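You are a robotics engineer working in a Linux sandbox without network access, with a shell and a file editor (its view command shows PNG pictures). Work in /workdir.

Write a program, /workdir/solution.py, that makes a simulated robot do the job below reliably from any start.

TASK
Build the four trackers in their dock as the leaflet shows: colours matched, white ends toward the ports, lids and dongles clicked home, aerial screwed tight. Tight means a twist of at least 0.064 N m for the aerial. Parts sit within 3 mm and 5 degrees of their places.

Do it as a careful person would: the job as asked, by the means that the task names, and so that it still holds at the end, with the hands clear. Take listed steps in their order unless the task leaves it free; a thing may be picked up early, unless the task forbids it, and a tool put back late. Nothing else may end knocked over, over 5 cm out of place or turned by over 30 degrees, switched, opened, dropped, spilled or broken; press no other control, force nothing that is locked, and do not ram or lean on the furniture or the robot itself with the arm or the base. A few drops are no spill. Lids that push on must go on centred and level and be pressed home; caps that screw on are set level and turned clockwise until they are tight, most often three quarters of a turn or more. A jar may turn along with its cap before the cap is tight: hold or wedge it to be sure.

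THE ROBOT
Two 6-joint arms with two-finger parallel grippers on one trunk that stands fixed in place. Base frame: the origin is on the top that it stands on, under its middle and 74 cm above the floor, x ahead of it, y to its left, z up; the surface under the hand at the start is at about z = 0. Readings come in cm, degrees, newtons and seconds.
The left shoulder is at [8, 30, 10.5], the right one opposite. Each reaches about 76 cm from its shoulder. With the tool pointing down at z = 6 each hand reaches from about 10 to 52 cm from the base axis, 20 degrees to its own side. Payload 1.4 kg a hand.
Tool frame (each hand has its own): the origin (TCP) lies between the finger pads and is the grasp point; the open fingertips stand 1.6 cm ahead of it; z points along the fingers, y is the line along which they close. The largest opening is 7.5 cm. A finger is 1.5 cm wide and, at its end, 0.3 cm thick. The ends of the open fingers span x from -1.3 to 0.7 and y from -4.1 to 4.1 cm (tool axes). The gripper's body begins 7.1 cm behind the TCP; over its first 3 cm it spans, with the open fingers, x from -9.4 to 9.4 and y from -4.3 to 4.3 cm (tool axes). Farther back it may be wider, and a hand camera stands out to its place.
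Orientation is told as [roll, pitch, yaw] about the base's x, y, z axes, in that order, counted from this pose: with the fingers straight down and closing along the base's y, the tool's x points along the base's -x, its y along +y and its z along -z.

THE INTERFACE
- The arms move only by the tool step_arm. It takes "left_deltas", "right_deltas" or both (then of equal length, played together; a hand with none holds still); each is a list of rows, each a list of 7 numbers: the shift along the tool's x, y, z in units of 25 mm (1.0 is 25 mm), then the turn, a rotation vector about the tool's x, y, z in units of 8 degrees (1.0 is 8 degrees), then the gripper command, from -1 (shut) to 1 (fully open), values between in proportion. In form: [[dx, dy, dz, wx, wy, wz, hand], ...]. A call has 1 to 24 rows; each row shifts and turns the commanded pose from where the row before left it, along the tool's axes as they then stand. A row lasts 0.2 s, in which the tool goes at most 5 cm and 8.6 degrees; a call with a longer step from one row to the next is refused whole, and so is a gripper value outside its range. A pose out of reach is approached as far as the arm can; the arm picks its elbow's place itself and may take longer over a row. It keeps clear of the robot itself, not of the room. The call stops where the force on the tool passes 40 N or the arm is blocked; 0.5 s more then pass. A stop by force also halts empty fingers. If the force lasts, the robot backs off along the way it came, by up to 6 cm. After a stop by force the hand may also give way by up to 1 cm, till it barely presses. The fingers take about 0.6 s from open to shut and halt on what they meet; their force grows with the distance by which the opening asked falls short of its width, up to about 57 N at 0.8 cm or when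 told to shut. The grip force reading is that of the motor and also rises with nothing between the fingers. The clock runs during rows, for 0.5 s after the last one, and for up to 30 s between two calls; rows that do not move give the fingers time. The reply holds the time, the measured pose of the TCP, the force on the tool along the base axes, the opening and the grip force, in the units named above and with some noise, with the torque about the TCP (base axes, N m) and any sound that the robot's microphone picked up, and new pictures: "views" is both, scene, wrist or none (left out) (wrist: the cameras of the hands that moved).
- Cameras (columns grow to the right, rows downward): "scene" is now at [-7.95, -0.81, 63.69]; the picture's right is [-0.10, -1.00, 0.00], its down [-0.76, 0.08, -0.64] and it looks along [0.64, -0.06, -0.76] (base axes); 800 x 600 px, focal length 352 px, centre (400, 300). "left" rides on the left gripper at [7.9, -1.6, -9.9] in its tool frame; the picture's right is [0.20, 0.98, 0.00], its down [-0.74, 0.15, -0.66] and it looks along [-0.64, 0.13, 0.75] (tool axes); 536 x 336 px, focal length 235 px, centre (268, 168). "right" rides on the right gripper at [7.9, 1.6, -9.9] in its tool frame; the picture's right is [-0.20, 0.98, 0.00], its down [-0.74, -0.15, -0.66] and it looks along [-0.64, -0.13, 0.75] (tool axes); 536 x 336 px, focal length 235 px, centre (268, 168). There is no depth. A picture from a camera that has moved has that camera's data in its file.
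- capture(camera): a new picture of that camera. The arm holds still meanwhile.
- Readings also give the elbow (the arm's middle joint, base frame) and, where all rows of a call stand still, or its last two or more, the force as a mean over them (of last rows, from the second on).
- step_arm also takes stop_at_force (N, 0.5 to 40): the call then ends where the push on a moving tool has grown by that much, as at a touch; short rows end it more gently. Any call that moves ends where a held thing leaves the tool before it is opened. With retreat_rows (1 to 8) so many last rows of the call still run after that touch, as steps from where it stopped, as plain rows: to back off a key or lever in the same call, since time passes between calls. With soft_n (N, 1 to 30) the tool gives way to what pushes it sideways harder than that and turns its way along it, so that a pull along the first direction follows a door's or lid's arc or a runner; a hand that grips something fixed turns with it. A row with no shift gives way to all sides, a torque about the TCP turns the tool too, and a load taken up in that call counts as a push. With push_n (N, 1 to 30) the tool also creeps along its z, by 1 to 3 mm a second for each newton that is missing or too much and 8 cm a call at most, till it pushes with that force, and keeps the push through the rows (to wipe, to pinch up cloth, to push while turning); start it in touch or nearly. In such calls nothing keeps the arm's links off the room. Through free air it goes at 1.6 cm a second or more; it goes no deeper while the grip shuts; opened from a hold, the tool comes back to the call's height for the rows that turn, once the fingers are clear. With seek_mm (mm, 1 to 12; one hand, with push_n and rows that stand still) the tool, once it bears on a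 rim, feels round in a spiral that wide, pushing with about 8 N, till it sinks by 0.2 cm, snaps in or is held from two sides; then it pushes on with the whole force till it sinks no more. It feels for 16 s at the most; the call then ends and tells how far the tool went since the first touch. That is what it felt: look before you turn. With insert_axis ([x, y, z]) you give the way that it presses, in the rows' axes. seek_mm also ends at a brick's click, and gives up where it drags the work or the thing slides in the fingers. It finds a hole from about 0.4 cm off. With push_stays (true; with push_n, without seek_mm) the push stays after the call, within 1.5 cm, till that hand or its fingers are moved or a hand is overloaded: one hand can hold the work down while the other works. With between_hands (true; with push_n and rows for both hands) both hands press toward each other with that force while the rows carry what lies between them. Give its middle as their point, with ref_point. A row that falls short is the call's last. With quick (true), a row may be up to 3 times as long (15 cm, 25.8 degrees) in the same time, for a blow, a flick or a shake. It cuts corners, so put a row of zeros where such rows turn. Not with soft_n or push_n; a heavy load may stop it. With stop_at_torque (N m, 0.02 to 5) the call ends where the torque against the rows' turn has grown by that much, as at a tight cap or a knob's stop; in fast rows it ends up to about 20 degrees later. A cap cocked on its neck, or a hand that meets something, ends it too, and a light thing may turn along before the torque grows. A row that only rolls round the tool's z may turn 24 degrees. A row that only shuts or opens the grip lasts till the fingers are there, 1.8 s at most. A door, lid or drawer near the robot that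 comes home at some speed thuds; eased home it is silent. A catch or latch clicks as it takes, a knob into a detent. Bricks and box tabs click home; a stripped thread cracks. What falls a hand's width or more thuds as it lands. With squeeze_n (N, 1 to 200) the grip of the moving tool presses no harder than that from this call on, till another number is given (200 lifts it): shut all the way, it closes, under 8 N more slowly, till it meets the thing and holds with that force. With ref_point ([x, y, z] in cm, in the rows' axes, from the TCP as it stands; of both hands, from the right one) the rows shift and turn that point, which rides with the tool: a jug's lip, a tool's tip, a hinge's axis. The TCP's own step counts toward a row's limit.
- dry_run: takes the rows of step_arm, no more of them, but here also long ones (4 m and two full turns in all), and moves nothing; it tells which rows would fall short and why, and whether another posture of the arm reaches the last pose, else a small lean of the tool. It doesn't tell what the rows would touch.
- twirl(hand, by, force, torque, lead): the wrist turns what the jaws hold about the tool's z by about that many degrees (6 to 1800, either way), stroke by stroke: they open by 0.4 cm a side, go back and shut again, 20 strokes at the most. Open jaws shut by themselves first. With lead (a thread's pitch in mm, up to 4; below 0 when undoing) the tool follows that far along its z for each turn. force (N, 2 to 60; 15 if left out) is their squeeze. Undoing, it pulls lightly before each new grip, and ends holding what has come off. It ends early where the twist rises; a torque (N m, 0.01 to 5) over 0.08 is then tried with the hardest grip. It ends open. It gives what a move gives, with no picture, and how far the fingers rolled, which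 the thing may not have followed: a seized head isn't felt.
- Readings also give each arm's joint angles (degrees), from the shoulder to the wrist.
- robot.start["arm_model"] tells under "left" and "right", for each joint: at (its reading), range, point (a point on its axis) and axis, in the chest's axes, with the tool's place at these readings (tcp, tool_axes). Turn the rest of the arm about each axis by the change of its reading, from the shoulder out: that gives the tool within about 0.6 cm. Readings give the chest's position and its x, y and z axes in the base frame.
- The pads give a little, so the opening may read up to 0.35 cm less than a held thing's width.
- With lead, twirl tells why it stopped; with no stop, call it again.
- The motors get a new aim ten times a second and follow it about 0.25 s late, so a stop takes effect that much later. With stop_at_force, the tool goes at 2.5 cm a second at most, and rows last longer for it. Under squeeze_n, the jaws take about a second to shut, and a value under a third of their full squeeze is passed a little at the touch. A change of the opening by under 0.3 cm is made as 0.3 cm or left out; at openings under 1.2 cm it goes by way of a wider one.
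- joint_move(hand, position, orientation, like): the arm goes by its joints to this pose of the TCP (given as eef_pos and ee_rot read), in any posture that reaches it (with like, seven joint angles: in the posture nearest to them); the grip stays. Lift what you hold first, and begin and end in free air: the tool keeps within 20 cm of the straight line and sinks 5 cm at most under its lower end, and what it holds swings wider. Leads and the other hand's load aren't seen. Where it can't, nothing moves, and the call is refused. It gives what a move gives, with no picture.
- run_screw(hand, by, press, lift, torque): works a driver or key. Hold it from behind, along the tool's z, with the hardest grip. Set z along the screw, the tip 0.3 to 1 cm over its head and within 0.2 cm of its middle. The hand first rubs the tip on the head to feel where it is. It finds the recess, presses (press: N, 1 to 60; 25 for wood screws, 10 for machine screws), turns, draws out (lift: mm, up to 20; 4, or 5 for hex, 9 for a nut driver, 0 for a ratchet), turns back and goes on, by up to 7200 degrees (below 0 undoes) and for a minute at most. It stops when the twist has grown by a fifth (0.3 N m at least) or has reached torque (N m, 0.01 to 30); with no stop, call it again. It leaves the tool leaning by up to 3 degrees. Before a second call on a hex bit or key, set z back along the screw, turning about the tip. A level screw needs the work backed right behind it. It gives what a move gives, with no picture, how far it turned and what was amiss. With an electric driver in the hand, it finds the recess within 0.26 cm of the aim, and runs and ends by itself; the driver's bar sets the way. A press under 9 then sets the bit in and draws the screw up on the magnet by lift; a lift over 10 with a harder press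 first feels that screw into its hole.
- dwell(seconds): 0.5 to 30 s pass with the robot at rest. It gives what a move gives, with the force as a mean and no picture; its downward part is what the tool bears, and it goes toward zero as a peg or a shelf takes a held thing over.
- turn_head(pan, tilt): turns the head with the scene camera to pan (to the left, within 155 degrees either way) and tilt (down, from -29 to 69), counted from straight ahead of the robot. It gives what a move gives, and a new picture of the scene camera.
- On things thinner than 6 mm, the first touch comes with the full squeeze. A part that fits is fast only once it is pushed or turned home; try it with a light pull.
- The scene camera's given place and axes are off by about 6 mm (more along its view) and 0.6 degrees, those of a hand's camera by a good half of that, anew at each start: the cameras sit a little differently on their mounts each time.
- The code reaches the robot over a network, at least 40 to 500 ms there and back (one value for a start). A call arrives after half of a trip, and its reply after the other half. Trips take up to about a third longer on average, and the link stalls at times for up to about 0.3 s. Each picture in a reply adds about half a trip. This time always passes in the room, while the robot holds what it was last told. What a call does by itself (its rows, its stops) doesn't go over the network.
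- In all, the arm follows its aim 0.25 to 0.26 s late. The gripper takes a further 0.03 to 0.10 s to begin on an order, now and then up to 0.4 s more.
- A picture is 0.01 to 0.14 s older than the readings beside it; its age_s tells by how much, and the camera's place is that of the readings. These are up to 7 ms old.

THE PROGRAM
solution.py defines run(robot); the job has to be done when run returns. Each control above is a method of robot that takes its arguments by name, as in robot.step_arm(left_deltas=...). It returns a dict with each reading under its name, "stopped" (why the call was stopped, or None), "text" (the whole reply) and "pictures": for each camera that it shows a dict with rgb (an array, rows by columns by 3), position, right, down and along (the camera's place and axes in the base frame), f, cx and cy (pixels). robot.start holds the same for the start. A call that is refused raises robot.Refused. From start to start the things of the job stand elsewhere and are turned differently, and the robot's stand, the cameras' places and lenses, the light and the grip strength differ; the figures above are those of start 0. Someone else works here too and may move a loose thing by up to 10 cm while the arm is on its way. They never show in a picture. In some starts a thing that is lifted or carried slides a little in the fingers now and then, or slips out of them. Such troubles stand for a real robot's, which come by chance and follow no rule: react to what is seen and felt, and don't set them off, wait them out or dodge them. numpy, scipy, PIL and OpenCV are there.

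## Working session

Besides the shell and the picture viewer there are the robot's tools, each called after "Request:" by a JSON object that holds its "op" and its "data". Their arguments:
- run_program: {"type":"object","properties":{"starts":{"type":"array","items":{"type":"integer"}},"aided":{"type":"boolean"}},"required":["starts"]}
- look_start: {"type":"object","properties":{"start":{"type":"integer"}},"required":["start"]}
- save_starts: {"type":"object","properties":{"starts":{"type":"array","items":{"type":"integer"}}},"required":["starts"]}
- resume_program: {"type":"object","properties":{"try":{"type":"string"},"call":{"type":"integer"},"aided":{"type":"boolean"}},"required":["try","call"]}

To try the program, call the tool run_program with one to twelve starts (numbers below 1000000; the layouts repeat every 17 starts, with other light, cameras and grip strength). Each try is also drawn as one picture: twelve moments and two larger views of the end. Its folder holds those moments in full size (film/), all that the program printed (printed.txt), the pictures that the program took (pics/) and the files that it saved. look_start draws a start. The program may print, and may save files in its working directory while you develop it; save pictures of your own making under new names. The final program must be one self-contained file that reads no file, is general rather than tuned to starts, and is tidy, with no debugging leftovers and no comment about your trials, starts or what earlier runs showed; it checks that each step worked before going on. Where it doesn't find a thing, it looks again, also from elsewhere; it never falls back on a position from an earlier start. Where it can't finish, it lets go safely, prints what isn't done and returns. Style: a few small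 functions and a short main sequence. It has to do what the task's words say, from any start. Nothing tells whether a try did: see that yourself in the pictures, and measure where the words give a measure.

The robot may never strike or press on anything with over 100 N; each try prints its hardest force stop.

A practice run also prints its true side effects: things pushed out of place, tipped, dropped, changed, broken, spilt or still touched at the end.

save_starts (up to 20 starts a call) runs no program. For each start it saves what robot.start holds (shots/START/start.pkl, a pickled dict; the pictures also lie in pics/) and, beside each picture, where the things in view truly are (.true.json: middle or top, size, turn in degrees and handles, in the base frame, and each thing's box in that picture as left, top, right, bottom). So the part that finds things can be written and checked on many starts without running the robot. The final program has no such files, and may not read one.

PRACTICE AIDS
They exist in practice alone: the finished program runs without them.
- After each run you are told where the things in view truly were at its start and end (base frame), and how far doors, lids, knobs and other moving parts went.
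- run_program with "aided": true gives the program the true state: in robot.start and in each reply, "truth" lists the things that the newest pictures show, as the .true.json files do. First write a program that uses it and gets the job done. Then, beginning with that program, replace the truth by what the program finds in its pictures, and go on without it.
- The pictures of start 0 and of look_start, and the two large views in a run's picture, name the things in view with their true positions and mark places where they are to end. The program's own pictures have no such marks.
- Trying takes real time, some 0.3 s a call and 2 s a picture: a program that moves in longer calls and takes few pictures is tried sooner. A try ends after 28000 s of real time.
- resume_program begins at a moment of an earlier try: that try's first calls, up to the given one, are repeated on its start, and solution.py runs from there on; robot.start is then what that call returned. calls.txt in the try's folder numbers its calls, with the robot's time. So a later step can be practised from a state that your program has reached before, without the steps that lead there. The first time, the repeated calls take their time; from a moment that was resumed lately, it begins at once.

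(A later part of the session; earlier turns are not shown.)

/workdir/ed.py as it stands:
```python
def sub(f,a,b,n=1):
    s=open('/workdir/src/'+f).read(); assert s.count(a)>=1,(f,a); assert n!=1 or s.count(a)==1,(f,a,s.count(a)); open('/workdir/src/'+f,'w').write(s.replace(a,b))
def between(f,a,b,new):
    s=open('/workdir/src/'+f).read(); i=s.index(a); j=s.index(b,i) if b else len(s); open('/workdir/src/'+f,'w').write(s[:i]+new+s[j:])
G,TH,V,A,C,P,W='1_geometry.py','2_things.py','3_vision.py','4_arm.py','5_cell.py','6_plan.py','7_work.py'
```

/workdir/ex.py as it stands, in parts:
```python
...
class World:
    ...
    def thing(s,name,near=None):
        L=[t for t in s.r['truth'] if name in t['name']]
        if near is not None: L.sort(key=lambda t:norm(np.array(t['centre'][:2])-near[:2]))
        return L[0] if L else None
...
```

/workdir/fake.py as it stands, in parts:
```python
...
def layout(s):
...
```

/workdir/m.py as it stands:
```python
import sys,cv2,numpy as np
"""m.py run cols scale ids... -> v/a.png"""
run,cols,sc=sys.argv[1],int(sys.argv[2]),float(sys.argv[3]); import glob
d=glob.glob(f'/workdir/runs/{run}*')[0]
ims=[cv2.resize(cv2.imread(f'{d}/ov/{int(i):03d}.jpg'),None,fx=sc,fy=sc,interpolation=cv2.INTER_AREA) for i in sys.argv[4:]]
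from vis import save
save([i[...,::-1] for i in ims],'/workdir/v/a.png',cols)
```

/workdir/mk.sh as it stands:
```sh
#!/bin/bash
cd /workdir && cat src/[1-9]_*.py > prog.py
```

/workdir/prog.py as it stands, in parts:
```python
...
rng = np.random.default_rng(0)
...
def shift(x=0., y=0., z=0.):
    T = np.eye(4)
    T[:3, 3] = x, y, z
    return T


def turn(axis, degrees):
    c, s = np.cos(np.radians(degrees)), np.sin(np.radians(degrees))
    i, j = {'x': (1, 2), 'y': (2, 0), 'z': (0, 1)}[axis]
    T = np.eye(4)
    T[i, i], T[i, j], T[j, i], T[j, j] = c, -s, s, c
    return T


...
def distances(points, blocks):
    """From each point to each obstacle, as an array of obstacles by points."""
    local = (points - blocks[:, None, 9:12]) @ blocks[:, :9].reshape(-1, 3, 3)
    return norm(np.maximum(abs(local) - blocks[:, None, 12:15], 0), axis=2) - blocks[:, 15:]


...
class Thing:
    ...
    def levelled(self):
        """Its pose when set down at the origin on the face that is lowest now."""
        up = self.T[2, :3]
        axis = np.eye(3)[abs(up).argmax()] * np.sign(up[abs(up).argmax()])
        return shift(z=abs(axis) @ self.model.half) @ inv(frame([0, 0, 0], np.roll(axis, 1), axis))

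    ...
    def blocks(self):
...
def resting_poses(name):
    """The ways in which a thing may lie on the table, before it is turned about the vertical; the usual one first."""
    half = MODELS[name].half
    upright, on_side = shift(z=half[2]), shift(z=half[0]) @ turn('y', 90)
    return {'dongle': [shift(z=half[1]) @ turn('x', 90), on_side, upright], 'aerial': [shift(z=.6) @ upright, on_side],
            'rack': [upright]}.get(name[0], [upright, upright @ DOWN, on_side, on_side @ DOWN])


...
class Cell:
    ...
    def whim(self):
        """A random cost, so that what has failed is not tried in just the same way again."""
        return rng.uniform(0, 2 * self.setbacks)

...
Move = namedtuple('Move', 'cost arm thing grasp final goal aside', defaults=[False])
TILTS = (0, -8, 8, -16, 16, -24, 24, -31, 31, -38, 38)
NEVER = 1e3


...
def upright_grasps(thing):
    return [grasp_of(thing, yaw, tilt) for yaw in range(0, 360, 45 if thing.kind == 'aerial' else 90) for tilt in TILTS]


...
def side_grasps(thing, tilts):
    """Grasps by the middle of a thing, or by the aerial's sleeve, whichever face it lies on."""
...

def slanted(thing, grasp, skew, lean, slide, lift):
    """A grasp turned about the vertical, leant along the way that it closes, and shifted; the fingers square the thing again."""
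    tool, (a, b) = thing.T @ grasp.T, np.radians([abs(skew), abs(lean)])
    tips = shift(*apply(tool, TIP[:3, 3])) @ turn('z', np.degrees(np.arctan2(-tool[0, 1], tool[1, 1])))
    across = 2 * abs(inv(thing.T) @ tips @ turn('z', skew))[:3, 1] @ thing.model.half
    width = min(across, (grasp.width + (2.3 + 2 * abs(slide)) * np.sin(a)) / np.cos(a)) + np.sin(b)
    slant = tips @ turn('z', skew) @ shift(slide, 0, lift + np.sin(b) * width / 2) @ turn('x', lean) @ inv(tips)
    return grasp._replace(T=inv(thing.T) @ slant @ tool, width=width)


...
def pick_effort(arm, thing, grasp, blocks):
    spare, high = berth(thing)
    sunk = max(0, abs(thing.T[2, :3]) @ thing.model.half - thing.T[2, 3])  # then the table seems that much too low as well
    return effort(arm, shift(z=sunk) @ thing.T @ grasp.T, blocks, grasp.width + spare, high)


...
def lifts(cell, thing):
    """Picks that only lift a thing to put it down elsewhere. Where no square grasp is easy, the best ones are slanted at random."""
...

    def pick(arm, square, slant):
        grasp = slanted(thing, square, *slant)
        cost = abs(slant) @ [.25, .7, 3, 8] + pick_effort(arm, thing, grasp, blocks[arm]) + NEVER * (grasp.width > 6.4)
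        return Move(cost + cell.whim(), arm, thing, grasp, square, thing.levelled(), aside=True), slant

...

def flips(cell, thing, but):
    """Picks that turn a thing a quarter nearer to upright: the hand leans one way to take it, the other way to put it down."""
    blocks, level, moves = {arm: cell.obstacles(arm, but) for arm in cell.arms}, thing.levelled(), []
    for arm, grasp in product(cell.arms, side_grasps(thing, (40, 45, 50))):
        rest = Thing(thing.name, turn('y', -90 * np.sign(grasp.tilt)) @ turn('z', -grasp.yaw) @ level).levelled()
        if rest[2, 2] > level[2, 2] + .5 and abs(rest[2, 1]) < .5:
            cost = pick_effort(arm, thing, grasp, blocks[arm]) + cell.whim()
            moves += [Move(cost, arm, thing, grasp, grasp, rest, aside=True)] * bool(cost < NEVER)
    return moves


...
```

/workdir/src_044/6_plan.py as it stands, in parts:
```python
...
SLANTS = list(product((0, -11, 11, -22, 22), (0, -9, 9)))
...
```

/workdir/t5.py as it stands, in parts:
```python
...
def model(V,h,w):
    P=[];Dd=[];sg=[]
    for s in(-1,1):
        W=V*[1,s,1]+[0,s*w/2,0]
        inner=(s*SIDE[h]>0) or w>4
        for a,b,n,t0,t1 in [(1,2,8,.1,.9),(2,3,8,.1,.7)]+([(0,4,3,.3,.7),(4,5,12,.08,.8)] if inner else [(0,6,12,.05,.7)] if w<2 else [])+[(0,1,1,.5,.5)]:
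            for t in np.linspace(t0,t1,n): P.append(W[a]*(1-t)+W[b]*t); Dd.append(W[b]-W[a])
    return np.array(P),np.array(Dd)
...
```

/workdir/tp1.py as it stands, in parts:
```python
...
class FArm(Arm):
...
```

Request:
{"op": "run_program", "data": {"starts": [221,222,226,227,228,229], "aided": true}}

```text
start 221: the program ran to its end; ended at 1549 s after 539 calls; force stops 0; side effects: none; picture: runs/052_start221/film.png
truly, at the start (base frame, cm): charging dock middle [28.6, -16.1, 1.8], turned -172.0 degrees; red tracker shell middle [44.8, 1.7, 1.0], turned -11.0 degrees; battery middle [20.7, 28.2, 0.8], turned 116.0 degrees; yellow tracker shell middle [36.3, 0.0, 1.0], turned -15.0 degrees; battery middle [32.7, 11.1, 0.8], turned -128.0 degrees; green tracker shell middle [30.3, 28.0, 1.0], turned -135.0 degrees; battery middle [39.0, 25.7, 0.8], turned -97.0 degrees; blue tracker shell middle [39.7, 35.3, 1.0], turned 149.0 degrees; battery middle [16.1, 8.8, 0.8], turned 122.0 degrees; tracker lid middle [25.8, -30.3, 0.7], turned -66.0 degrees; red dongle middle [35.5, -36.2, 0.6], turned 174.0 degrees; yellow dongle middle [43.5, -29.7, 0.6], turned -172.0 degrees; tracker lid middle [60.3, -38.8, 0.7], turned 59.0 degrees; green dongle middle [52.0, -36.7, 0.6], turned -174.0 degrees; tracker lid middle [49.0, -54.0, 0.7], turned 9.0 degrees; blue dongle middle [49.4, -45.0, 0.6], turned 43.0 degrees
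truly, at the end (base frame, cm): charging dock middle [28.6, -16.2, 1.8], turned -172.0 degrees; red tracker shell middle [38.6, -12.4, 3.0], turned -172.0 degrees; battery middle [38.5, -12.2, 3.8], turned -172.0 degrees; yellow tracker shell middle [31.7, -13.5, 3.0], turned -172.0 degrees; battery middle [24.8, -14.3, 3.8], turned -172.0 degrees; green tracker shell middle [24.8, -14.5, 3.0], turned -172.0 degrees; battery middle [31.7, -13.3, 3.8], turned -172.0 degrees; blue tracker shell middle [17.9, -15.4, 3.0], turned -172.0 degrees; battery middle [17.9, -15.2, 3.8], turned -172.0 degrees; tracker lid middle [17.9, -15.4, 4.3], turned 8.0 degrees; red dongle middle [39.6, -19.0, 3.8], turned -172.0 degrees; tracker lid middle [31.7, -13.5, 4.3], turned -171.0 degrees; yellow dongle middle [32.7, -20.0, 3.8], turned -171.0 degrees; tracker lid middle [38.6, -12.4, 4.3], turned -172.0 degrees; tracker lid middle [24.8, -14.5, 4.3], turned 8.0 degrees; dongle holder middle [35.5, -48.8, 0.9], turned -90.0 degrees
247 Trying again: it has slipped from the fingers.
445 Trying again: it has slipped from the fingers.
calls 539 fitted 17 real 965s

start 222: the program ran to its end; ended at 1672 s after 422 calls; force stops 0; side effects: none; picture: runs/052_start222/film.png
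truly, at the start (base frame, cm): charging dock middle [22.2, -8.9, 1.8], turned 170.0 degrees; red tracker shell middle [54.4, 41.6, 1.0], turned -157.0 degrees; battery middle [34.2, 36.0, 0.8], turned -62.0 degrees; yellow tracker shell middle [19.8, 27.1, 1.0], turned -114.0 degrees; battery middle [20.9, 18.6, 0.8], turned -157.0 degrees; green tracker shell middle [12.2, 6.7, 1.0], turned 64.0 degrees; battery middle [26.2, 11.5, 0.8], turned 133.0 degrees; blue tracker shell middle [35.7, 5.6, 1.0], turned -55.0 degrees; battery middle [33.9, 27.1, 0.8], turned -3.0 degrees; tracker lid middle [44.8, -6.9, 0.7], turned 114.0 degrees; red dongle middle [45.7, -22.6, 0.6], turned 63.0 degrees; tracker lid middle [22.7, -29.9, 0.7], turned 110.0 degrees; yellow dongle middle [49.7, -34.8, 0.6], turned -80.0 degrees; tracker lid middle [43.4, -15.4, 0.7], turned -45.0 degrees; green dongle middle [47.4, -29.6, 0.6], turned -100.0 degrees; tracker lid middle [60.2, -29.1, 0.7], turned 122.0 degrees
truly, at the end (base frame, cm): charging dock middle [22.2, -9.0, 1.8], turned 170.0 degrees; red tracker shell middle [54.4, 41.6, 1.0], turned -157.0 degrees; battery middle [34.2, 36.0, 0.8], turned -62.0 degrees; yellow tracker shell middle [12.1, 26.6, 1.0], turned -115.0 degrees; battery middle [20.9, 18.6, 0.8], turned -157.0 degrees; green tracker shell middle [19.1, -6.1, 3.0], turned 170.0 degrees; battery middle [26.2, 11.5, 0.8], turned 133.0 degrees; blue tracker shell middle [12.2, -5.0, 3.0], turned 170.0 degrees; battery middle [33.9, 27.1, 0.8], turned -3.0 degrees
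113 Trying again: it is not to be found.
152 Trying again: it is not to be found.
185 Trying again: it is not to be found.
216 Trying again: it is not to be found.
249 Trying again: it is not to be found.
282 Trying again: it is not to be found.
315 Trying again: it is not to be found.
348 Trying again: it is not to be found.
385 Trying again: it is not to be found.
418 Stopped, because it is not to be found. Not done: yellow shell, red shell, blue battery, green battery, yellow battery, red battery, blue lid, green lid, yellow lid, red lid, blue dongle, green dongle, yellow dongle, red dongle
calls 422 fitted 3 real 974s

start 226: the program ran to its end; ended at 1214 s after 472 calls; force stops 0; side effects: none; picture: runs/052_start226/film.png
truly, at the start (base frame, cm): charging dock middle [37.5, -19.6, 1.8], turned -77.0 degrees; red tracker shell middle [39.7, 4.2, 1.0], turned 9.0 degrees; battery middle [31.3, 4.4, 0.8], turned 60.0 degrees; yellow tracker shell middle [12.2, -12.8, 1.0], turned -174.0 degrees; battery middle [35.5, 17.9, 0.8], turned 158.0 degrees; green tracker shell middle [39.4, 29.0, 1.0], turned -16.0 degrees; battery middle [50.5, 21.9, 0.8], turned 28.0 degrees; blue tracker shell middle [9.5, 14.7, 1.0], turned -146.0 degrees; battery middle [13.9, -0.9, 0.8], turned -32.0 degrees; tracker lid middle [19.1, -43.4, 0.7], turned 84.0 degrees; red dongle middle [49.5, -64.8, 0.6], turned 75.0 degrees; tracker lid middle [28.2, -44.3, 0.7], turned -89.0 degrees; yellow dongle middle [38.9, -46.0, 0.6], turned -104.0 degrees; tracker lid middle [20.0, -22.7, 0.7], turned -119.0 degrees; green dongle middle [48.7, -51.0, 0.6], turned -106.0 degrees; tracker lid middle [8.9, -48.0, 0.7], turned -119.0 degrees
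truly, at the end (base frame, cm): charging dock middle [37.5, -19.6, 1.8], turned -77.0 degrees; red tracker shell middle [33.0, -9.8, 3.0], turned -77.0 degrees; battery middle [34.3, -16.8, 3.8], turned -77.0 degrees; yellow tracker shell middle [34.5, -16.7, 3.0], turned -77.0 degrees; battery middle [37.5, -30.3, 3.8], turned -77.0 degrees; green tracker shell middle [36.1, -23.5, 3.0], turned -77.0 degrees; battery middle [32.9, -9.8, 3.8], turned -77.0 degrees; blue tracker shell middle [37.7, -30.3, 3.0], turned -77.0 degrees; battery middle [35.8, -23.5, 3.8], turned -77.0 degrees; tracker lid middle [34.5, -16.7, 4.3], turned 103.0 degrees; red dongle middle [39.4, -8.3, 3.8], turned -77.0 degrees; tracker lid middle [37.7, -30.3, 4.3], turned -77.0 degrees; yellow dongle middle [41.0, -15.1, 3.8], turned -77.0 degrees; tracker lid middle [33.0, -9.8, 4.3], turned -77.0 degrees; green dongle middle [42.6, -22.0, 3.8], turned -78.0 degrees; tracker lid middle [36.1, -23.5, 4.3], turned -77.0 degrees
calls 472 fitted 17 real 732s

start 227: the program ran to its end; ended at 1224 s after 447 calls; force stops 0; side effects: none; picture: runs/052_start227/film.png
truly, at the start (base frame, cm): charging dock middle [32.5, -21.6, 1.8], turned -92.0 degrees; red tracker shell middle [19.3, -26.5, 1.0], turned 9.0 degrees; battery middle [21.4, -11.5, 0.8], turned 46.0 degrees; yellow tracker shell middle [30.8, 32.0, 1.0], turned -11.0 degrees; battery middle [16.8, 1.8, 0.8], turned -45.0 degrees; green tracker shell middle [48.2, 13.5, 1.0], turned -180.0 degrees; battery middle [31.9, 7.8, 0.8], turned -115.0 degrees; blue tracker shell middle [41.2, 1.6, 1.0], turned -102.0 degrees; battery middle [36.3, 15.8, 0.8], turned -67.0 degrees; tracker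 lid middle [33.9, -49.5, 0.7], turned 10.0 degrees; red dongle middle [31.4, -40.4, 0.6], turned 136.0 degrees; tracker lid middle [17.8, -42.9, 0.7], turned 82.0 degrees; yellow dongle middle [47.2, -24.5, 0.6], turned 76.0 degrees; tracker lid middle [46.3, -13.9, 0.7], turned -38.0 degrees; green dongle middle [50.8, -48.8, 0.6], turned 97.0 degrees; tracker lid middle [43.1, -41.6, 0.7], turned -39.0 degrees
truly, at the end (base frame, cm): charging dock middle [32.5, -21.6, 1.8], turned -92.0 degrees; red tracker shell middle [30.6, -11.1, 3.0], turned -92.0 degrees; battery middle [30.0, -25.1, 3.8], turned -92.0 degrees; yellow tracker shell middle [30.4, -18.1, 3.0], turned -92.0 degrees; battery middle [29.7, -32.0, 3.8], turned -92.0 degrees; green tracker shell middle [30.1, -25.1, 3.0], turned -92.0 degrees; battery middle [30.1, -18.0, 3.8], turned -92.0 degrees; blue tracker shell middle [29.9, -32.0, 3.0], turned -92.0 degrees; battery middle [30.5, -11.0, 3.8], turned -92.0 degrees; tracker lid middle [29.9, -32.0, 4.3], turned -92.0 degrees; yellow dongle middle [37.0, -18.2, 3.8], turned -92.0 degrees; tracker lid middle [30.6, -11.1, 4.3], turned 88.0 degrees
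calls 447 fitted 17 real 772s

start 228: the program ran to its end; ended at 2063 s after 640 calls; force stops 0; side effects: none; picture: runs/052_start228/film.png
truly, at the start (base frame, cm): charging dock middle [31.2, -10.2, 1.8], turned 137.0 degrees; red tracker shell middle [-4.4, 11.1, 1.0], turned -16.0 degrees; battery middle [12.4, 4.6, 0.8], turned -175.0 degrees; yellow tracker shell middle [32.6, -30.1, 1.0], turned 62.0 degrees; battery middle [6.3, 11.8, 0.8], turned -157.0 degrees; green tracker shell middle [19.9, 18.1, 1.0], turned -126.0 degrees; battery middle [-1.5, -9.1, 0.8], turned -32.0 degrees; blue tracker shell middle [13.5, -19.3, 1.0], turned -139.0 degrees; battery middle [45.2, -5.5, 0.8], turned -73.0 degrees; tracker lid middle [48.6, -34.4, 0.7], turned -48.0 degrees; red dongle middle [47.2, -20.7, 0.6], turned -134.0 degrees; tracker lid middle [38.2, -46.1, 0.7], turned -114.0 degrees; yellow dongle middle [65.1, -25.3, 0.6], turned 102.0 degrees; tracker lid middle [31.5, 7.3, 0.7], turned -132.0 degrees; green dongle middle [28.9, -37.8, 0.6], turned -162.0 degrees; tracker lid middle [54.8, -17.8, 0.7], turned 43.0 degrees
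truly, at the end (base frame, cm): charging dock middle [31.2, -10.2, 1.8], turned 137.0 degrees; yellow tracker shell middle [35.3, -11.0, 3.0], turned 137.0 degrees; battery middle [35.5, -10.8, 3.8], turned 137.0 degrees; green tracker shell middle [30.2, -6.3, 3.0], turned 137.0 degrees; blue tracker shell middle [25.1, -1.4, 3.0], turned 137.0 degrees; tracker lid middle [30.2, -6.3, 4.3], turned -43.0 degrees; tracker lid middle [25.1, -1.4, 4.3], turned -43.0 degrees; leaflet middle [51.8, 7.3, 13.3], turned -45.0 degrees
402 Trying again: it is not under the hand.
430 Trying again: it is not under the hand.
452 Trying again: it is never where it was seen.
484 Trying again: it is never where it was seen.
507 Trying again: it is not under the hand.
524 Trying again: it is not under the hand.
547 Trying again: it is never where it was seen.
579 Trying again: it is not under the hand.
612 Trying again: it is never where it was seen.
636 Stopped, because it is not under the hand. Not done: red dongle
calls 640 fitted 16 real 1313s

start 229: the program ran to its end; ended at 1605 s after 559 calls; force stops 0; side effects: none; picture: runs/052_start229/film.png
truly, at the start (base frame, cm): charging dock middle [31.3, -23.3, 1.8], turned -91.0 degrees; red tracker shell middle [32.7, 1.2, 1.0], turned 90.0 degrees; battery middle [40.1, 17.0, 0.8], turned -153.0 degrees; yellow tracker shell middle [59.0, 14.0, 1.0], turned 158.0 degrees; battery middle [15.4, -24.3, 0.8], turned 138.0 degrees; green tracker shell middle [45.0, -26.9, 1.0], turned -72.0 degrees; battery middle [16.3, -4.8, 0.8], turned 56.0 degrees; blue tracker shell middle [32.7, 18.5, 1.0], turned -113.0 degrees; battery middle [43.6, -4.1, 0.8], turned 164.0 degrees; tracker lid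 middle [17.7, -32.7, 0.7], turned 106.0 degrees; red dongle middle [54.9, -53.9, 0.6], turned 12.0 degrees; tracker lid middle [26.2, -46.5, 0.7], turned 93.0 degrees; yellow dongle middle [13.8, -43.9, 0.6], turned -46.0 degrees; tracker lid middle [42.8, -35.8, 0.7], turned -177.0 degrees; green dongle middle [32.0, -57.7, 0.9], turned -43.0 degrees; tracker lid middle [20.9, -60.4, 0.7], turned 79.0 degrees
truly, at the end (base frame, cm): charging dock middle [31.4, -23.4, 1.8], turned -91.0 degrees; red tracker shell middle [29.3, -12.9, 3.0], turned -91.0 degrees; battery middle [29.0, -12.9, 3.8], turned -91.0 degrees; yellow tracker shell middle [29.2, -19.8, 3.0], turned -91.0 degrees; battery middle [28.9, -19.9, 3.8], turned -91.0 degrees; green tracker shell middle [29.1, -26.8, 3.0], turned -91.0 degrees; battery middle [28.8, -26.8, 3.8], turned -91.0 degrees; tracker lid middle [29.1, -26.8, 4.3], turned 89.0 degrees; aerial middle [35.8, -23.4, 6.9], turned -91.0 degrees
165 Trying again: the right arm stopped: out of reach.
205 Trying again: it has slipped from the fingers.
396 Trying again: it is not to be found.
498 Trying again: it has slipped from the fingers.
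calls 559 fitted 17 real 959s
```

```bash
cd /workdir; grep -v "dock resid" runs/052_start222/o.txt | awk '$1>=84 && $1<=160' | cut -c1-260 | head -60
```

```text
  85   341   notice im20 gone [(('shell', 'yellow'), array([20., 27.]))] new [(('shell', 'yellow'), array([15., 27.]), np.float64(0.9))]
  85   341   plan 3.1s right ('shell', 'yellow') [15.1 27.3  0.7] q0.90 yaw 90 tilt 31 31 cost 15.9 ASIDE SLANT mm [2.4, -1.7, 0.6] deg [-8.3, -0.3, 10.7] [29.5  3. ] up [-0. -0.  1.]->[0. 0. 1.]
  88   354   notice im21 gone [(('shell', 'yellow'), array([15., 27.]))] new []
  95   374   survey 15 dock mm [0.7, -1.3, 0.0] deg [0.0, 0.0, 0.2] bat:0.92 bat:0.91 bat:0.90 bat:0.89 lid:0.98 lid:0.96 lid:0.93 lid:0.92 rac:0.86 gdon:0.85 ydon:0.84 bdon:0.73 rdon:0.69 ydon:0.67 rshe:0.58
  95   374   explore; lacks [('shell', 'yellow')]
  96   384    notice im22 gone [] new []
  96   384   explored 15 lid:0.98 lid:0.96 lid:0.93 lid:0.92 bat:0.92 bat:0.91 bat:0.90 bat:0.89 rac:0.86 gdon:0.85 ydon:0.84 bdon:0.73 rdon:0.69 ydon:0.67 rshe:0.58
  96   384   explore; lacks [('shell', 'yellow')]
  98   394    notice im23 gone [] new []
  98   394   explored 15 bat:0.84 lid:0.98 lid:0.96 lid:0.93 lid:0.92 bat:0.92 bat:0.90 bat:0.89 rac:0.86 gdon:0.85 ydon:0.84 bdon:0.73 rdon:0.69 ydon:0.67 rshe:0.58
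  98   394   explore; lacks [('shell', 'yellow')]
 100   402    notice im24 gone [] new []
 100   402   explored 15 lid:0.99 lid:0.95 rac:0.80 lid:0.98 lid:0.96 bat:0.92 rdon:0.71 bat:0.90 bat:0.89 gdon:0.85 bat:0.84 ydon:0.84 bdon:0.73 ydon:0.67 rshe:0.58
 100   402   explore; lacks [('shell', 'yellow')]
 101   405    notice im25 gone [] new []
 101   405   explored 15 lid:0.95 gdon:0.94 ydon:0.85 rdon:0.81 lid:0.99 lid:0.96 lid:0.95 bat:0.92 bat:0.90 bat:0.89 bat:0.84 rac:0.80 bdon:0.73 ydon:0.67 rshe:0.58
 101   405   explore; lacks [('shell', 'yellow')]
 103   412    notice im26 gone [] new []
 103   412   explored 15 lid:0.99 lid:0.96 lid:0.95 lid:0.95 gdon:0.94 bat:0.92 bat:0.90 bat:0.89 ydon:0.85 bat:0.84 rdon:0.81 rac:0.80 bdon:0.73 ydon:0.67 rshe:0.58
 103   412   explore; lacks [('shell', 'yellow')]
 105   421    notice im27 gone [] new []
 105   421   explored 15 lid:0.99 lid:0.96 lid:0.95 lid:0.95 gdon:0.94 bat:0.92 bat:0.90 bat:0.89 ydon:0.85 bat:0.84 rdon:0.81 rac:0.80 bdon:0.73 ydon:0.67 rshe:0.58
 105   421   explore; lacks [('shell', 'yellow')]
 107   429    notice im28 gone [] new []
 107   429   explored 15 bat:0.96 bat:0.89 lid:0.99 lid:0.96 lid:0.95 lid:0.95 gdon:0.94 bat:0.92 bat:0.90 ydon:0.85 rdon:0.81 rac:0.80 bdon:0.73 ydon:0.67 rshe:0.58
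 107   429   explore; lacks [('shell', 'yellow')]
 108   433    notice im29 gone [] new []
 108   433   explored 15 lid:0.99 bat:0.96 lid:0.96 lid:0.95 lid:0.95 gdon:0.94 bat:0.92 bat:0.90 bat:0.89 ydon:0.85 rdon:0.81 rac:0.80 bdon:0.73 ydon:0.67 rshe:0.58
 108   433   explore; lacks [('shell', 'yellow')]
 109   435    notice im30 gone [] new []
 109   435   explored 15 lid:0.92 lid:0.99 bat:0.96 lid:0.95 lid:0.95 gdon:0.94 bat:0.92 bat:0.90 bat:0.89 ydon:0.85 rdon:0.81 rac:0.80 bdon:0.73 ydon:0.67 rshe:0.58
 109   435   explore; lacks [('shell', 'yellow')]
 111   442    notice im31 gone [] new []
 111   442   explored 15 lid:0.99 bat:0.96 lid:0.95 lid:0.95 gdon:0.94 lid:0.92 bat:0.92 bat:0.90 bat:0.89 ydon:0.85 rdon:0.81 rac:0.80 bdon:0.73 ydon:0.67 rshe:0.58
 111   442   explore; lacks [('shell', 'yellow')]
 112   448    notice im32 gone [] new []
 112   448   explored 15 lid:0.99 bat:0.96 lid:0.95 lid:0.95 gdon:0.94 lid:0.92 bat:0.92 bat:0.90 bat:0.89 ydon:0.85 rdon:0.81 rac:0.80 bdon:0.73 ydon:0.67 rshe:0.58
 112   448   explore; lacks [('shell', 'yellow')]
 113   452    notice im33 gone [] new []
 113   452   explored 15 lid:0.99 bat:0.96 lid:0.95 lid:0.95 gdon:0.94 lid:0.92 bat:0.92 bat:0.90 bat:0.89 ydon:0.85 rdon:0.81 rac:0.80 bdon:0.73 ydon:0.67 rshe:0.58
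 113   452  !! approach it is not to be found
 113   452 !! install it is not to be found
 113   452 PRINT Trying again: it is not to be found.
 113   452 recover
 121   472 dock not seen im34
 121   472 FALLEN 5.8s ('shell', 'yellow') merit 0.12 NONE [12.06 26.84  1.66] up [ 0.36 -0.04  0.93] from [-3. -0.] true-est [0.4, -2.4, -6.6] yaw -115/-113 tilt 0 im35 im36 im37
 127   495 survey 15 dock mm [0.7, -1.8, 0.0] deg [0.0, 0.0, 0.3] bat:0.91 bat:0.90 bat:0.90 bat:0.89 lid:0.99 lid:0.96 lid:0.93 lid:0.93 gdon:0.90 ydon:0.86 rac:0.86 bdon:0.74 rdon:0.72 ydon:0.67 rshe:0.58
 127   495 === install ('shell', 'yellow') -3.5 real 275s
 132   514   survey 15 dock mm [0.7, -1.7, 0.0] deg [0.0, 0.0, 0.3] bat:0.92 bat:0.92 bat:0.91 bat:0.90 lid:0.98 lid:0.96 lid:0.92 lid:0.92 gdon:0.89 ydon:0.88 rac:0.84 bdon:0.75 rdon:0.71 ydon:0.67 rshe:0.60
 132   514   explore; lacks [('shell', 'yellow')]
 133   525    notice im38 gone [] new []
 133   525   explored 15 lid:0.99 lid:0.98 lid:0.96 bat:0.92 lid:0.92 bat:0.92 bat:0.91 bat:0.90 gdon:0.89 ydon:0.88 rac:0.84 bdon:0.75 rdon:0.71 ydon:0.67 rshe:0.60
 133   525   explore; lacks [('shell', 'yellow')]
 135   534    notice im39 gone [(('dongle', 'yellow'), array([12., 25.]))] new []
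 135   534   explored 14 bat:0.88 bat:0.86 lid:0.99 lid:0.98 lid:0.96 bat:0.92 lid:0.92 bat:0.90 gdon:0.89 ydon:0.88 rac:0.84 bdon:0.75 rdon:0.71 rshe:0.60
 135   534   explore; lacks [('shell', 'yellow')]
 137   543    notice im40 gone [] new []
 137   543   explored 14 rdon:0.90 gdon:0.87 ydon:0.83 lid:0.99 lid:0.98 lid:0.96 bat:0.92 lid:0.92 bat:0.90 bat:0.88 bat:0.86 rac:0.58 bdon:0.75 rshe:0.60
 137   543   explore; lacks [('shell', 'yellow')]
 139   551    notice im41 gone [] new []
```

```bash
cd /workdir; python3 m.py 052_start222 3 0.45 20 21 35 36 37 39; grep -v "dock resid" runs/052_start222/o.txt | awk '$1>=80 && $1<=84' | cut -c1-260; ls runs/052_start222/pics | sed -n 48,62p
```

```text
  82   330  INSPECT ('shell', 'green') ok agreed 0.75 mm [0.1, -0.6, -0.4] deg [0.6, 0.3, -0.1] TRUE off [0.6, -1.2, 0.8] yaw 0 tilt 0 im19
  82   330 === install ('shell', 'yellow') -3.5 real 187s
  82   330   plan 0.2s left ('shell', 'yellow') [19.7 27.2  0.7] q0.93 yaw 180 tilt -8 -8 cost 0.7   [-3.5 -2.2] 
038_scene.png
039_scene.json
039_scene.png
040_right.json
040_right.png
042_right.json
042_right.png
048_right.json
048_right.png
049_right.json
049_right.png
051_right.json
051_right.png
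056_right.json
056_right.png
```

View /workdir/v/a.png

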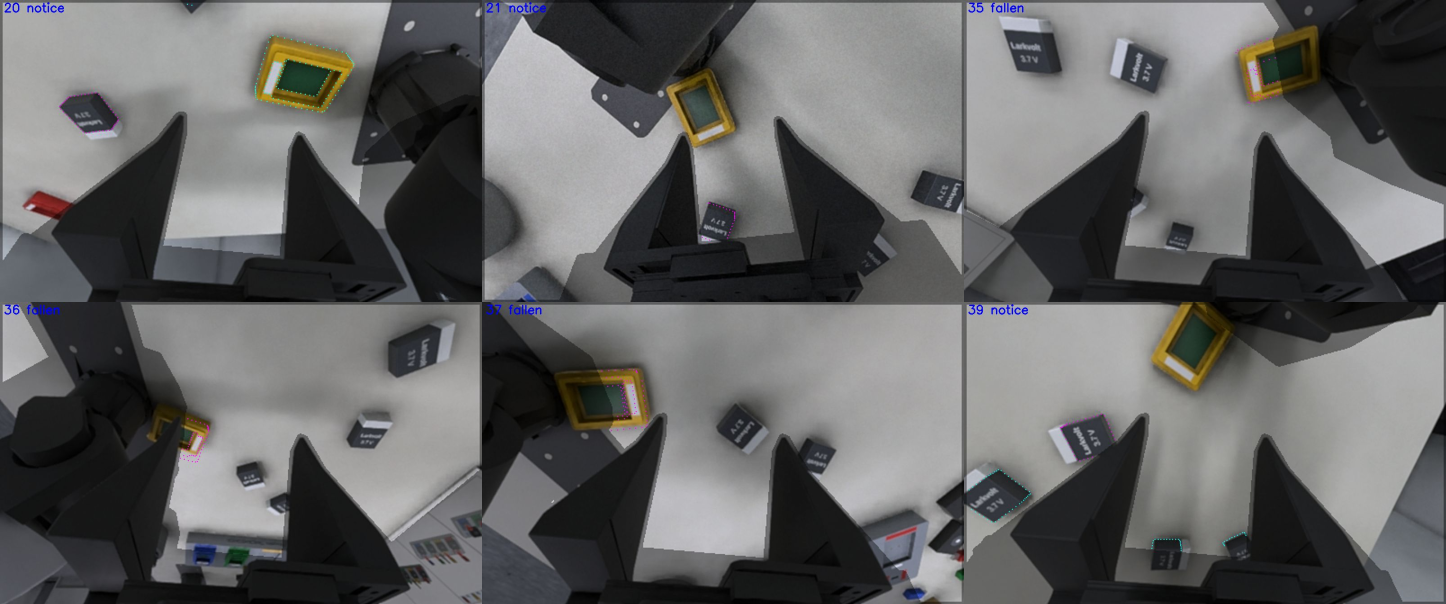

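```bash
cd /workdir; grep -v "dock resid" runs/052_start228/o.txt | awk '$1>=392 && $1<=455' | cut -c1-240 | head -50
```

```text
 392  1116   sight 0.00 LOW mm [0.0, -0.0, 0.0] deg [0.0, -0.0, 0.0] true-est in dock [0.3, -0.9, -0.2] tilt 1/1 im117 
 392  1116   sight 1.00  mm [-0.1, 0.2, -1.5] deg [4.2, -0.1, -0.0] true-est in dock [0.2, -0.7, 1.3] tilt 1/5 im118 
 393  1120   sight 0.91  mm [0.0, -0.1, -0.0] deg [-0.2, -0.0, 0.0] true-est in dock [-0.3, -0.3, 0.6] tilt 4/0 im119 
 395  1132  feel_in True mm [-0.1, 2.1, 5.1] deg [0.8, 0.5, 0.0]
 396  1133   > step_arm None ['heard: snap'] {'right': [0.0, 0.6, 14.2]}
 397  1135  click True 1 mm [-1.2, 1.1, 0.0] deg [0.4, 0.2, -0.2]
 400  1139  INSPECT ('dongle', 'yellow') ok agreed 0.86 mm [-0.1, 0.2, 0.3] deg [-2.1, 0.2, -0.2] TRUE off [-0.3, -0.3, -0.0] yaw -1 tilt 3 im120
 400  1139 === install ('dongle', 'red') -10.5 real 708s
 400  1139   plan 0.3s right ('dongle', 'red') [ 47.2 -21.5   0.6] q0.93 yaw 90 tilt 66 0 cost 4.3   [-10.5   4.4] 
 401  1144   notice im121 gone [] new []
 402  1146    straddle q0.22 mm [-0.2, -0.1, 11.7] deg [0.1, 179.4, -0.1] im122
 402  1146   !! straddle it is not under the hand
 402  1146  !! take it is not under the hand
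 402  1146 !! install it is not under the hand
 402  1146 PRINT Trying again: it is not under the hand.
 402  1146 recover
 410  1168 FALLEN 14.1s ('dongle', 'red') merit 0.53 table [ 47.2  -21.33   0.59] up [0. 1. 0.] from [0. 0.] true-est [-0.0, 6.3, 0.1] yaw -134/-134 tilt 90 im123 im124 im125
 416  1196 survey 2 dock mm [-3.4, 4.1, 0.0] deg [0.0, 0.0, -0.8] rac:0.46 rdon:0.42
 416  1196 === install ('dongle', 'red') -10.5 real 753s
 416  1196   explore; lacks [('rack', None), ('dongle', 'red')]
 417  1207    notice im126 gone [] new []
 417  1207   explored 2 rdon:0.85 rac:0.78
 417  1207   plan 0.3s right ('dongle', 'red') [ 47.2 -21.4   0.7] q0.85 yaw 90 tilt 66 0 cost 5.2   [-10.5   4.4] 
 418  1210   notice im127 gone [] new []
 418  1210   plan 0.6s right ('dongle', 'red') [ 46.4 -20.5   0.7] q0.57 yaw 270 tilt -90 0 cost 7.5   [-10.5   4.4] 
 419  1213   notice im128 gone [] new []
 419  1213   plan 0.2s right ('dongle', 'red') [ 47.1 -21.4   0.6] q0.86 yaw 90 tilt 66 -8 cost 5.1   [-10.5   4.4] 
 420  1216   notice im129 gone [] new []
 420  1216   explore; lacks [('dongle', 'red')]
 421  1219    notice im130 gone [] new []
 421  1219   explored 2 rac:0.78 rdon:0.52
 427  1237   survey 2 dock mm [-3.4, 4.1, 0.0] deg [0.0, 0.0, -0.8] rac:0.77 rdon:0.43
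 427  1237   explore; lacks [('dongle', 'red')]
 428  1249    notice im131 gone [] new []
 428  1249   explored 2 rdon:0.76 rac:0.46
 428  1249   plan 0.2s right ('dongle', 'red') [ 47.  -21.2   0.6] q0.76 yaw 90 tilt 66 -8 cost 4.9   [-10.5   4.4] 
 429  1252   notice im132 gone [] new []
 430  1255    straddle q0.11 mm [1.2, 0.2, 10.1] deg [-0.0, -179.7, 0.1] im133
 430  1255   !! straddle it is not under the hand
 430  1255  !! take it is not under the hand
 430  1255 !! install it is not under the hand
 430  1255 PRINT Trying again: it is not under the hand.
 430  1255 recover
 438  1279 FALLEN 10.7s ('dongle', 'red') merit 0.57 table [ 47.17 -21.29   0.59] up [0. 1. 0.] from [0. 0.] true-est [0.3, 5.9, 0.1] yaw -134/-134 tilt 90 im134 im135 im136
 444  1306 survey 2 dock mm [-3.4, 4.0, 0.0] deg [0.0, 0.0, -0.8] rdon:0.72 rac:0.46
 444  1306 === install ('dongle', 'red') -10.5 real 831s
 444  1306   plan 0.6s right ('dongle', 'red') [ 46.3 -20.5   0.6] q0.72 yaw 270 tilt -90 0 cost 7.2   [-10.5   4.4] 
 445  1320   notice im137 gone [] new []
 445  1320   plan 0.5s right ('dongle', 'red') [ 47.1 -21.3   0.5] q0.73 yaw 90 tilt 66 -8 cost 5.1   [-10.5   4.4] 
 446  1323   notice im138 gone [] new []
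```

```bash
cd /workdir; python3 m.py 052_start228 3 0.45 121 122 123 124 125 133; grep -n "survey" runs/052_start228/o.txt | head -3 | cut -c1-200
```

```text
4:   7    18 survey 18 dock mm [-2.0, 1.5, 0.0] deg [0.0, 0.0, -0.4] gshe:0.88 lid:0.84 bat:0.82 bat:0.81 lid:0.94 lid:0.94 bat:0.92 bshe:0.86 bat:0.83 lid:0.83 yshe:0.81 rshe:0.80 bdon:0.77 rdon:0.73
24:  29   114 survey 18 dock mm [-3.4, 3.7, 0.0] deg [0.0, 0.0, -0.7] gshe:0.89 lid:0.86 bat:0.84 bat:0.83 lid:0.94 lid:0.94 bat:0.93 bshe:0.86 bat:0.84 lid:0.83 yshe:0.82 rac:0.78 rdon:0.78 ydon:0.76
361: 416  1196 survey 2 dock mm [-3.4, 4.1, 0.0] deg [0.0, 0.0, -0.8] rac:0.46 rdon:0.42
```

View /workdir/v/a.png

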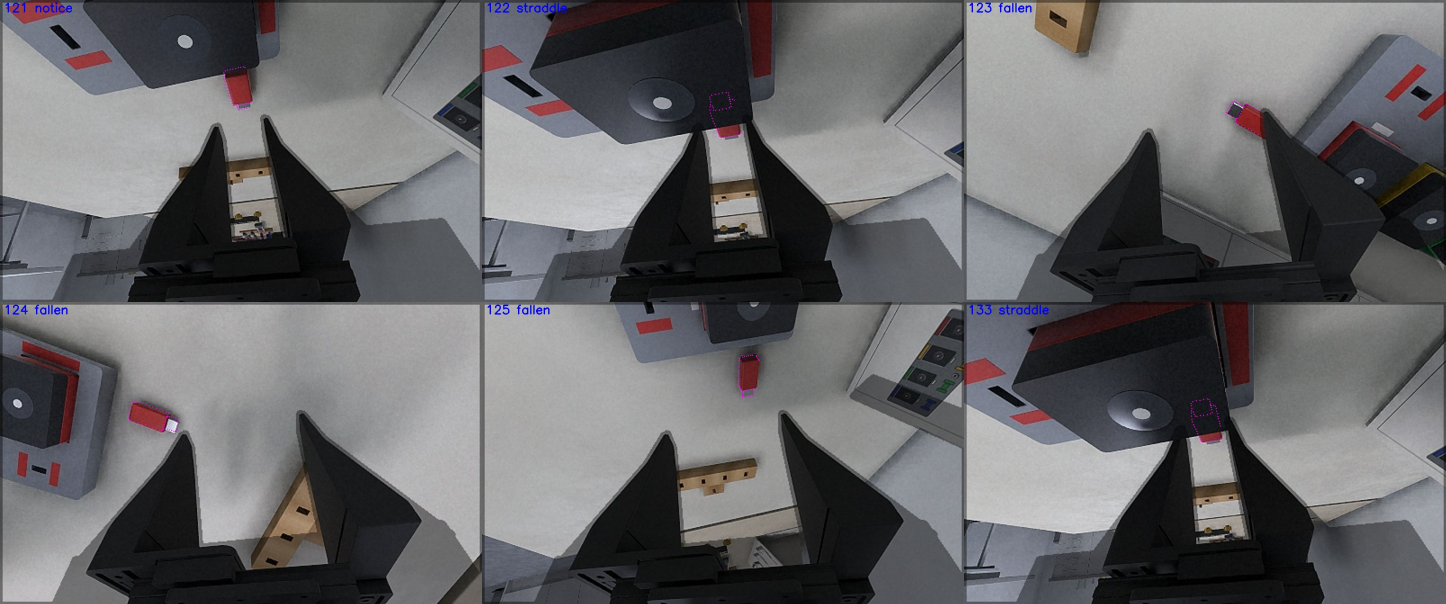

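```bash
cd /workdir; export OMP_NUM_THREADS=1; cat > t20.py <<'EOF'
from tp1 import *
import time
class FCell(Cell):
    def __init__(c,s):
        W,L,out=layout(s); c.arms=[FArm(c,n) for n in SIDE]; c.dock,c.leaflet=W,L; c.loose=[]; c.setbacks=0; c.distrusted=[]; c.fitted=[]
c=FCell(5); R=np.random.default_rng(0)
for name in [n for n in [('shell','red'),('battery',None),('lid',None),('dongle','red')] if n[0] in sys.argv[1:]]:
  for centre,rad,angs in (((6,30),4,(-80,-50,-25,0,30,60)),((0,0),4.5,(0,45,90))):
    for gap in (0,2):
      out=[]; t0=time.time()
      for ang in angs:
        T=turn('z',R.uniform(0,360))@resting_poses(name)[0]; d=np.array([np.cos(np.radians(ang)),np.sin(np.radians(ang)),0])
        r=rad
        while distances(np.array([[*centre,1]]),np.array(Thing(name,shift(*centre)@shift(*r*d)@T).blocks())).min()<rad+gap: r+=.1
        t=Thing(name,shift(*centre)@shift(*r*d)@T); c.loose=[t]; L=lifts(c,t); m=min(L,key=lambda m:m.cost,default=None)
        out.append('%d:%s'%(ang,'%s%.0f'%(m.arm.name[0],m.cost) if m else '-'))
      print(name[0],centre,gap,' '.join(out),'%.0fs'%(time.time()-t0),flush=True)
EOF
(python3 t20.py shell battery > a.txt & python3 t20.py lid dongle > b.txt; wait); cat a.txt b.txt
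```

```text
shell (6, 30) 0 -80:- -50:l30 -25:l19 0:l23 30:l27 60:- 31s
shell (6, 30) 2 -80:l17 -50:l0 -25:l1 0:l14 30:l16 60:l12 13s
shell (0, 0) 0 0:l10 45:l11 90:l17 8s
shell (0, 0) 2 0:r0 45:l3 90:l7 1s
battery (6, 30) 0 -80:- -50:- -25:l30 0:l29 30:l41 60:- 35s
battery (6, 30) 2 -80:l67 -50:l23 -25:l11 0:l20 30:l12 60:l60 22s
battery (0, 0) 0 0:r12 45:l14 90:l22 5s
battery (0, 0) 2 0:r3 45:r4 90:l7 0s
lid (6, 30) 0 -80:- -50:l30 -25:l19 0:- 30:l26 60:- 23s
lid (6, 30) 2 -80:l17 -50:l0 -25:l1 0:l13 30:l16 60:l11 13s
lid (0, 0) 0 0:l9 45:l13 90:l15 6s
lid (0, 0) 2 0:r0 45:l3 90:l7 0s
dongle (6, 30) 0 -80:- -50:- -25:- 0:l34 30:- 60:- 23s
dongle (6, 30) 2 -80:- -50:l37 -25:l13 0:l23 30:l17 60:- 21s
dongle (0, 0) 0 0:r11 45:l12 90:l28 6s
dongle (0, 0) 2 0:l3 45:r7 90:l11 2s
```

```bash
cd /workdir; export OMP_NUM_THREADS=1; cat > e1.py <<'EOF'
from ed import *
sub(P,"def slanted(thing, grasp, skew, lean, slide, lift):","""def toward_ends(thing, grasp):
    \"\"\"A grasp moved to either end of a thing, and where it is.\"\"\"
    along = np.cross(thing.T[2, :3], grasp.T[:3, 1])
    reach = max(0, abs(along) @ thing.model.half - (1.3 if thing.kind == 'dongle' else .8)) * (thing.kind != 'aerial')
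    return [grasp._replace(T=shift(*s * reach * along) @ grasp.T) for s in (1, -1)]


def slanted(thing, grasp, skew, lean, slide, lift):""")
between(P,"    def pick(arm, square, slant):","def flips(","""    def pick(arm, square, slant, extra):
        grasp = slanted(thing, square, *slant)
        cost = extra + abs(slant) @ [.25, .7, 3, 8] + pick_effort(arm, thing, grasp, blocks[arm]) + NEVER * (grasp.width > 6.4)
        return Move(cost + cell.whim(), arm, thing, grasp, square, thing.levelled(), aside=True), slant, extra

    squares = upright_grasps(thing) if thing.T[2, 2] > .7 else side_grasps(thing, TILTS)
    tried = [pick(arm, square, np.zeros(4), 0) for arm, square in product(cell.arms, squares)]
    if min(move.cost for move, *_ in tried) > 8:
        tried += [pick(move.arm, end, slant, 5) for move, slant, _ in tried for end in toward_ends(thing, move.final)]
    for good_enough in range(8, 24, 2):
        if min(move.cost for move, *_ in tried) > good_enough:
            tried += [pick(move.arm, move.final, np.clip(rng.normal(slant, [15, 5, .3, .1]), *SLANTS), extra)
                      for move, slant, extra in sorted(tried, key=lambda entry: entry[0].cost)[:60] for _ in range(5)]
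    return [move for move, *_ in tried if move.cost < NEVER]


""")
sub(P,"NEVER = 1e3\n","SLANTS = [-40, -14, -.4, 0], [40, 14, .4, .3]  # the bounds of skew, lean, slide and lift\nNEVER = 1e3\n")
sub(P,'"""A grasp moved to either end of a thing, and where it is."""','"""A grasp moved to either end of a thing."""')
EOF
python3 e1.py; ./mk.sh; (python3 t20.py shell battery > a.txt & python3 t20.py lid dongle > b.txt; wait); cat a.txt b.txt
```

```text
shell (6, 30) 0 -80:l17 -50:l12 -25:l11 0:l25 30:l20 60:l42 21s
shell (6, 30) 2 -80:l7 -50:l0 -25:l1 0:l6 30:l13 60:l11 5s
shell (0, 0) 0 0:l6 45:r7 90:l15 2s
shell (0, 0) 2 0:r0 45:l3 90:l7 0s
battery (6, 30) 0 -80:- -50:l47 -25:l30 0:l30 30:l45 60:- 38s
battery (6, 30) 2 -80:l33 -50:l22 -25:l11 0:l21 30:l12 60:l49 24s
battery (0, 0) 0 0:r9 45:l12 90:l18 4s
battery (0, 0) 2 0:r3 45:r4 90:l7 0s
lid (6, 30) 0 -80:l16 -50:l12 -25:l11 0:l25 30:l19 60:l44 18s
lid (6, 30) 2 -80:l7 -50:l0 -25:l1 0:l6 30:l13 60:l12 5s
lid (0, 0) 0 0:l6 45:r7 90:l15 2s
lid (0, 0) 2 0:r0 45:l3 90:l7 0s
dongle (6, 30) 0 -80:- -50:- -25:l44 0:l42 30:- 60:- 18s
dongle (6, 30) 2 -80:- -50:l43 -25:l14 0:l24 30:l18 60:- 23s
dongle (0, 0) 0 0:r12 45:l13 90:l27 6s
dongle (0, 0) 2 0:l3 45:r8 90:l11 2s
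```

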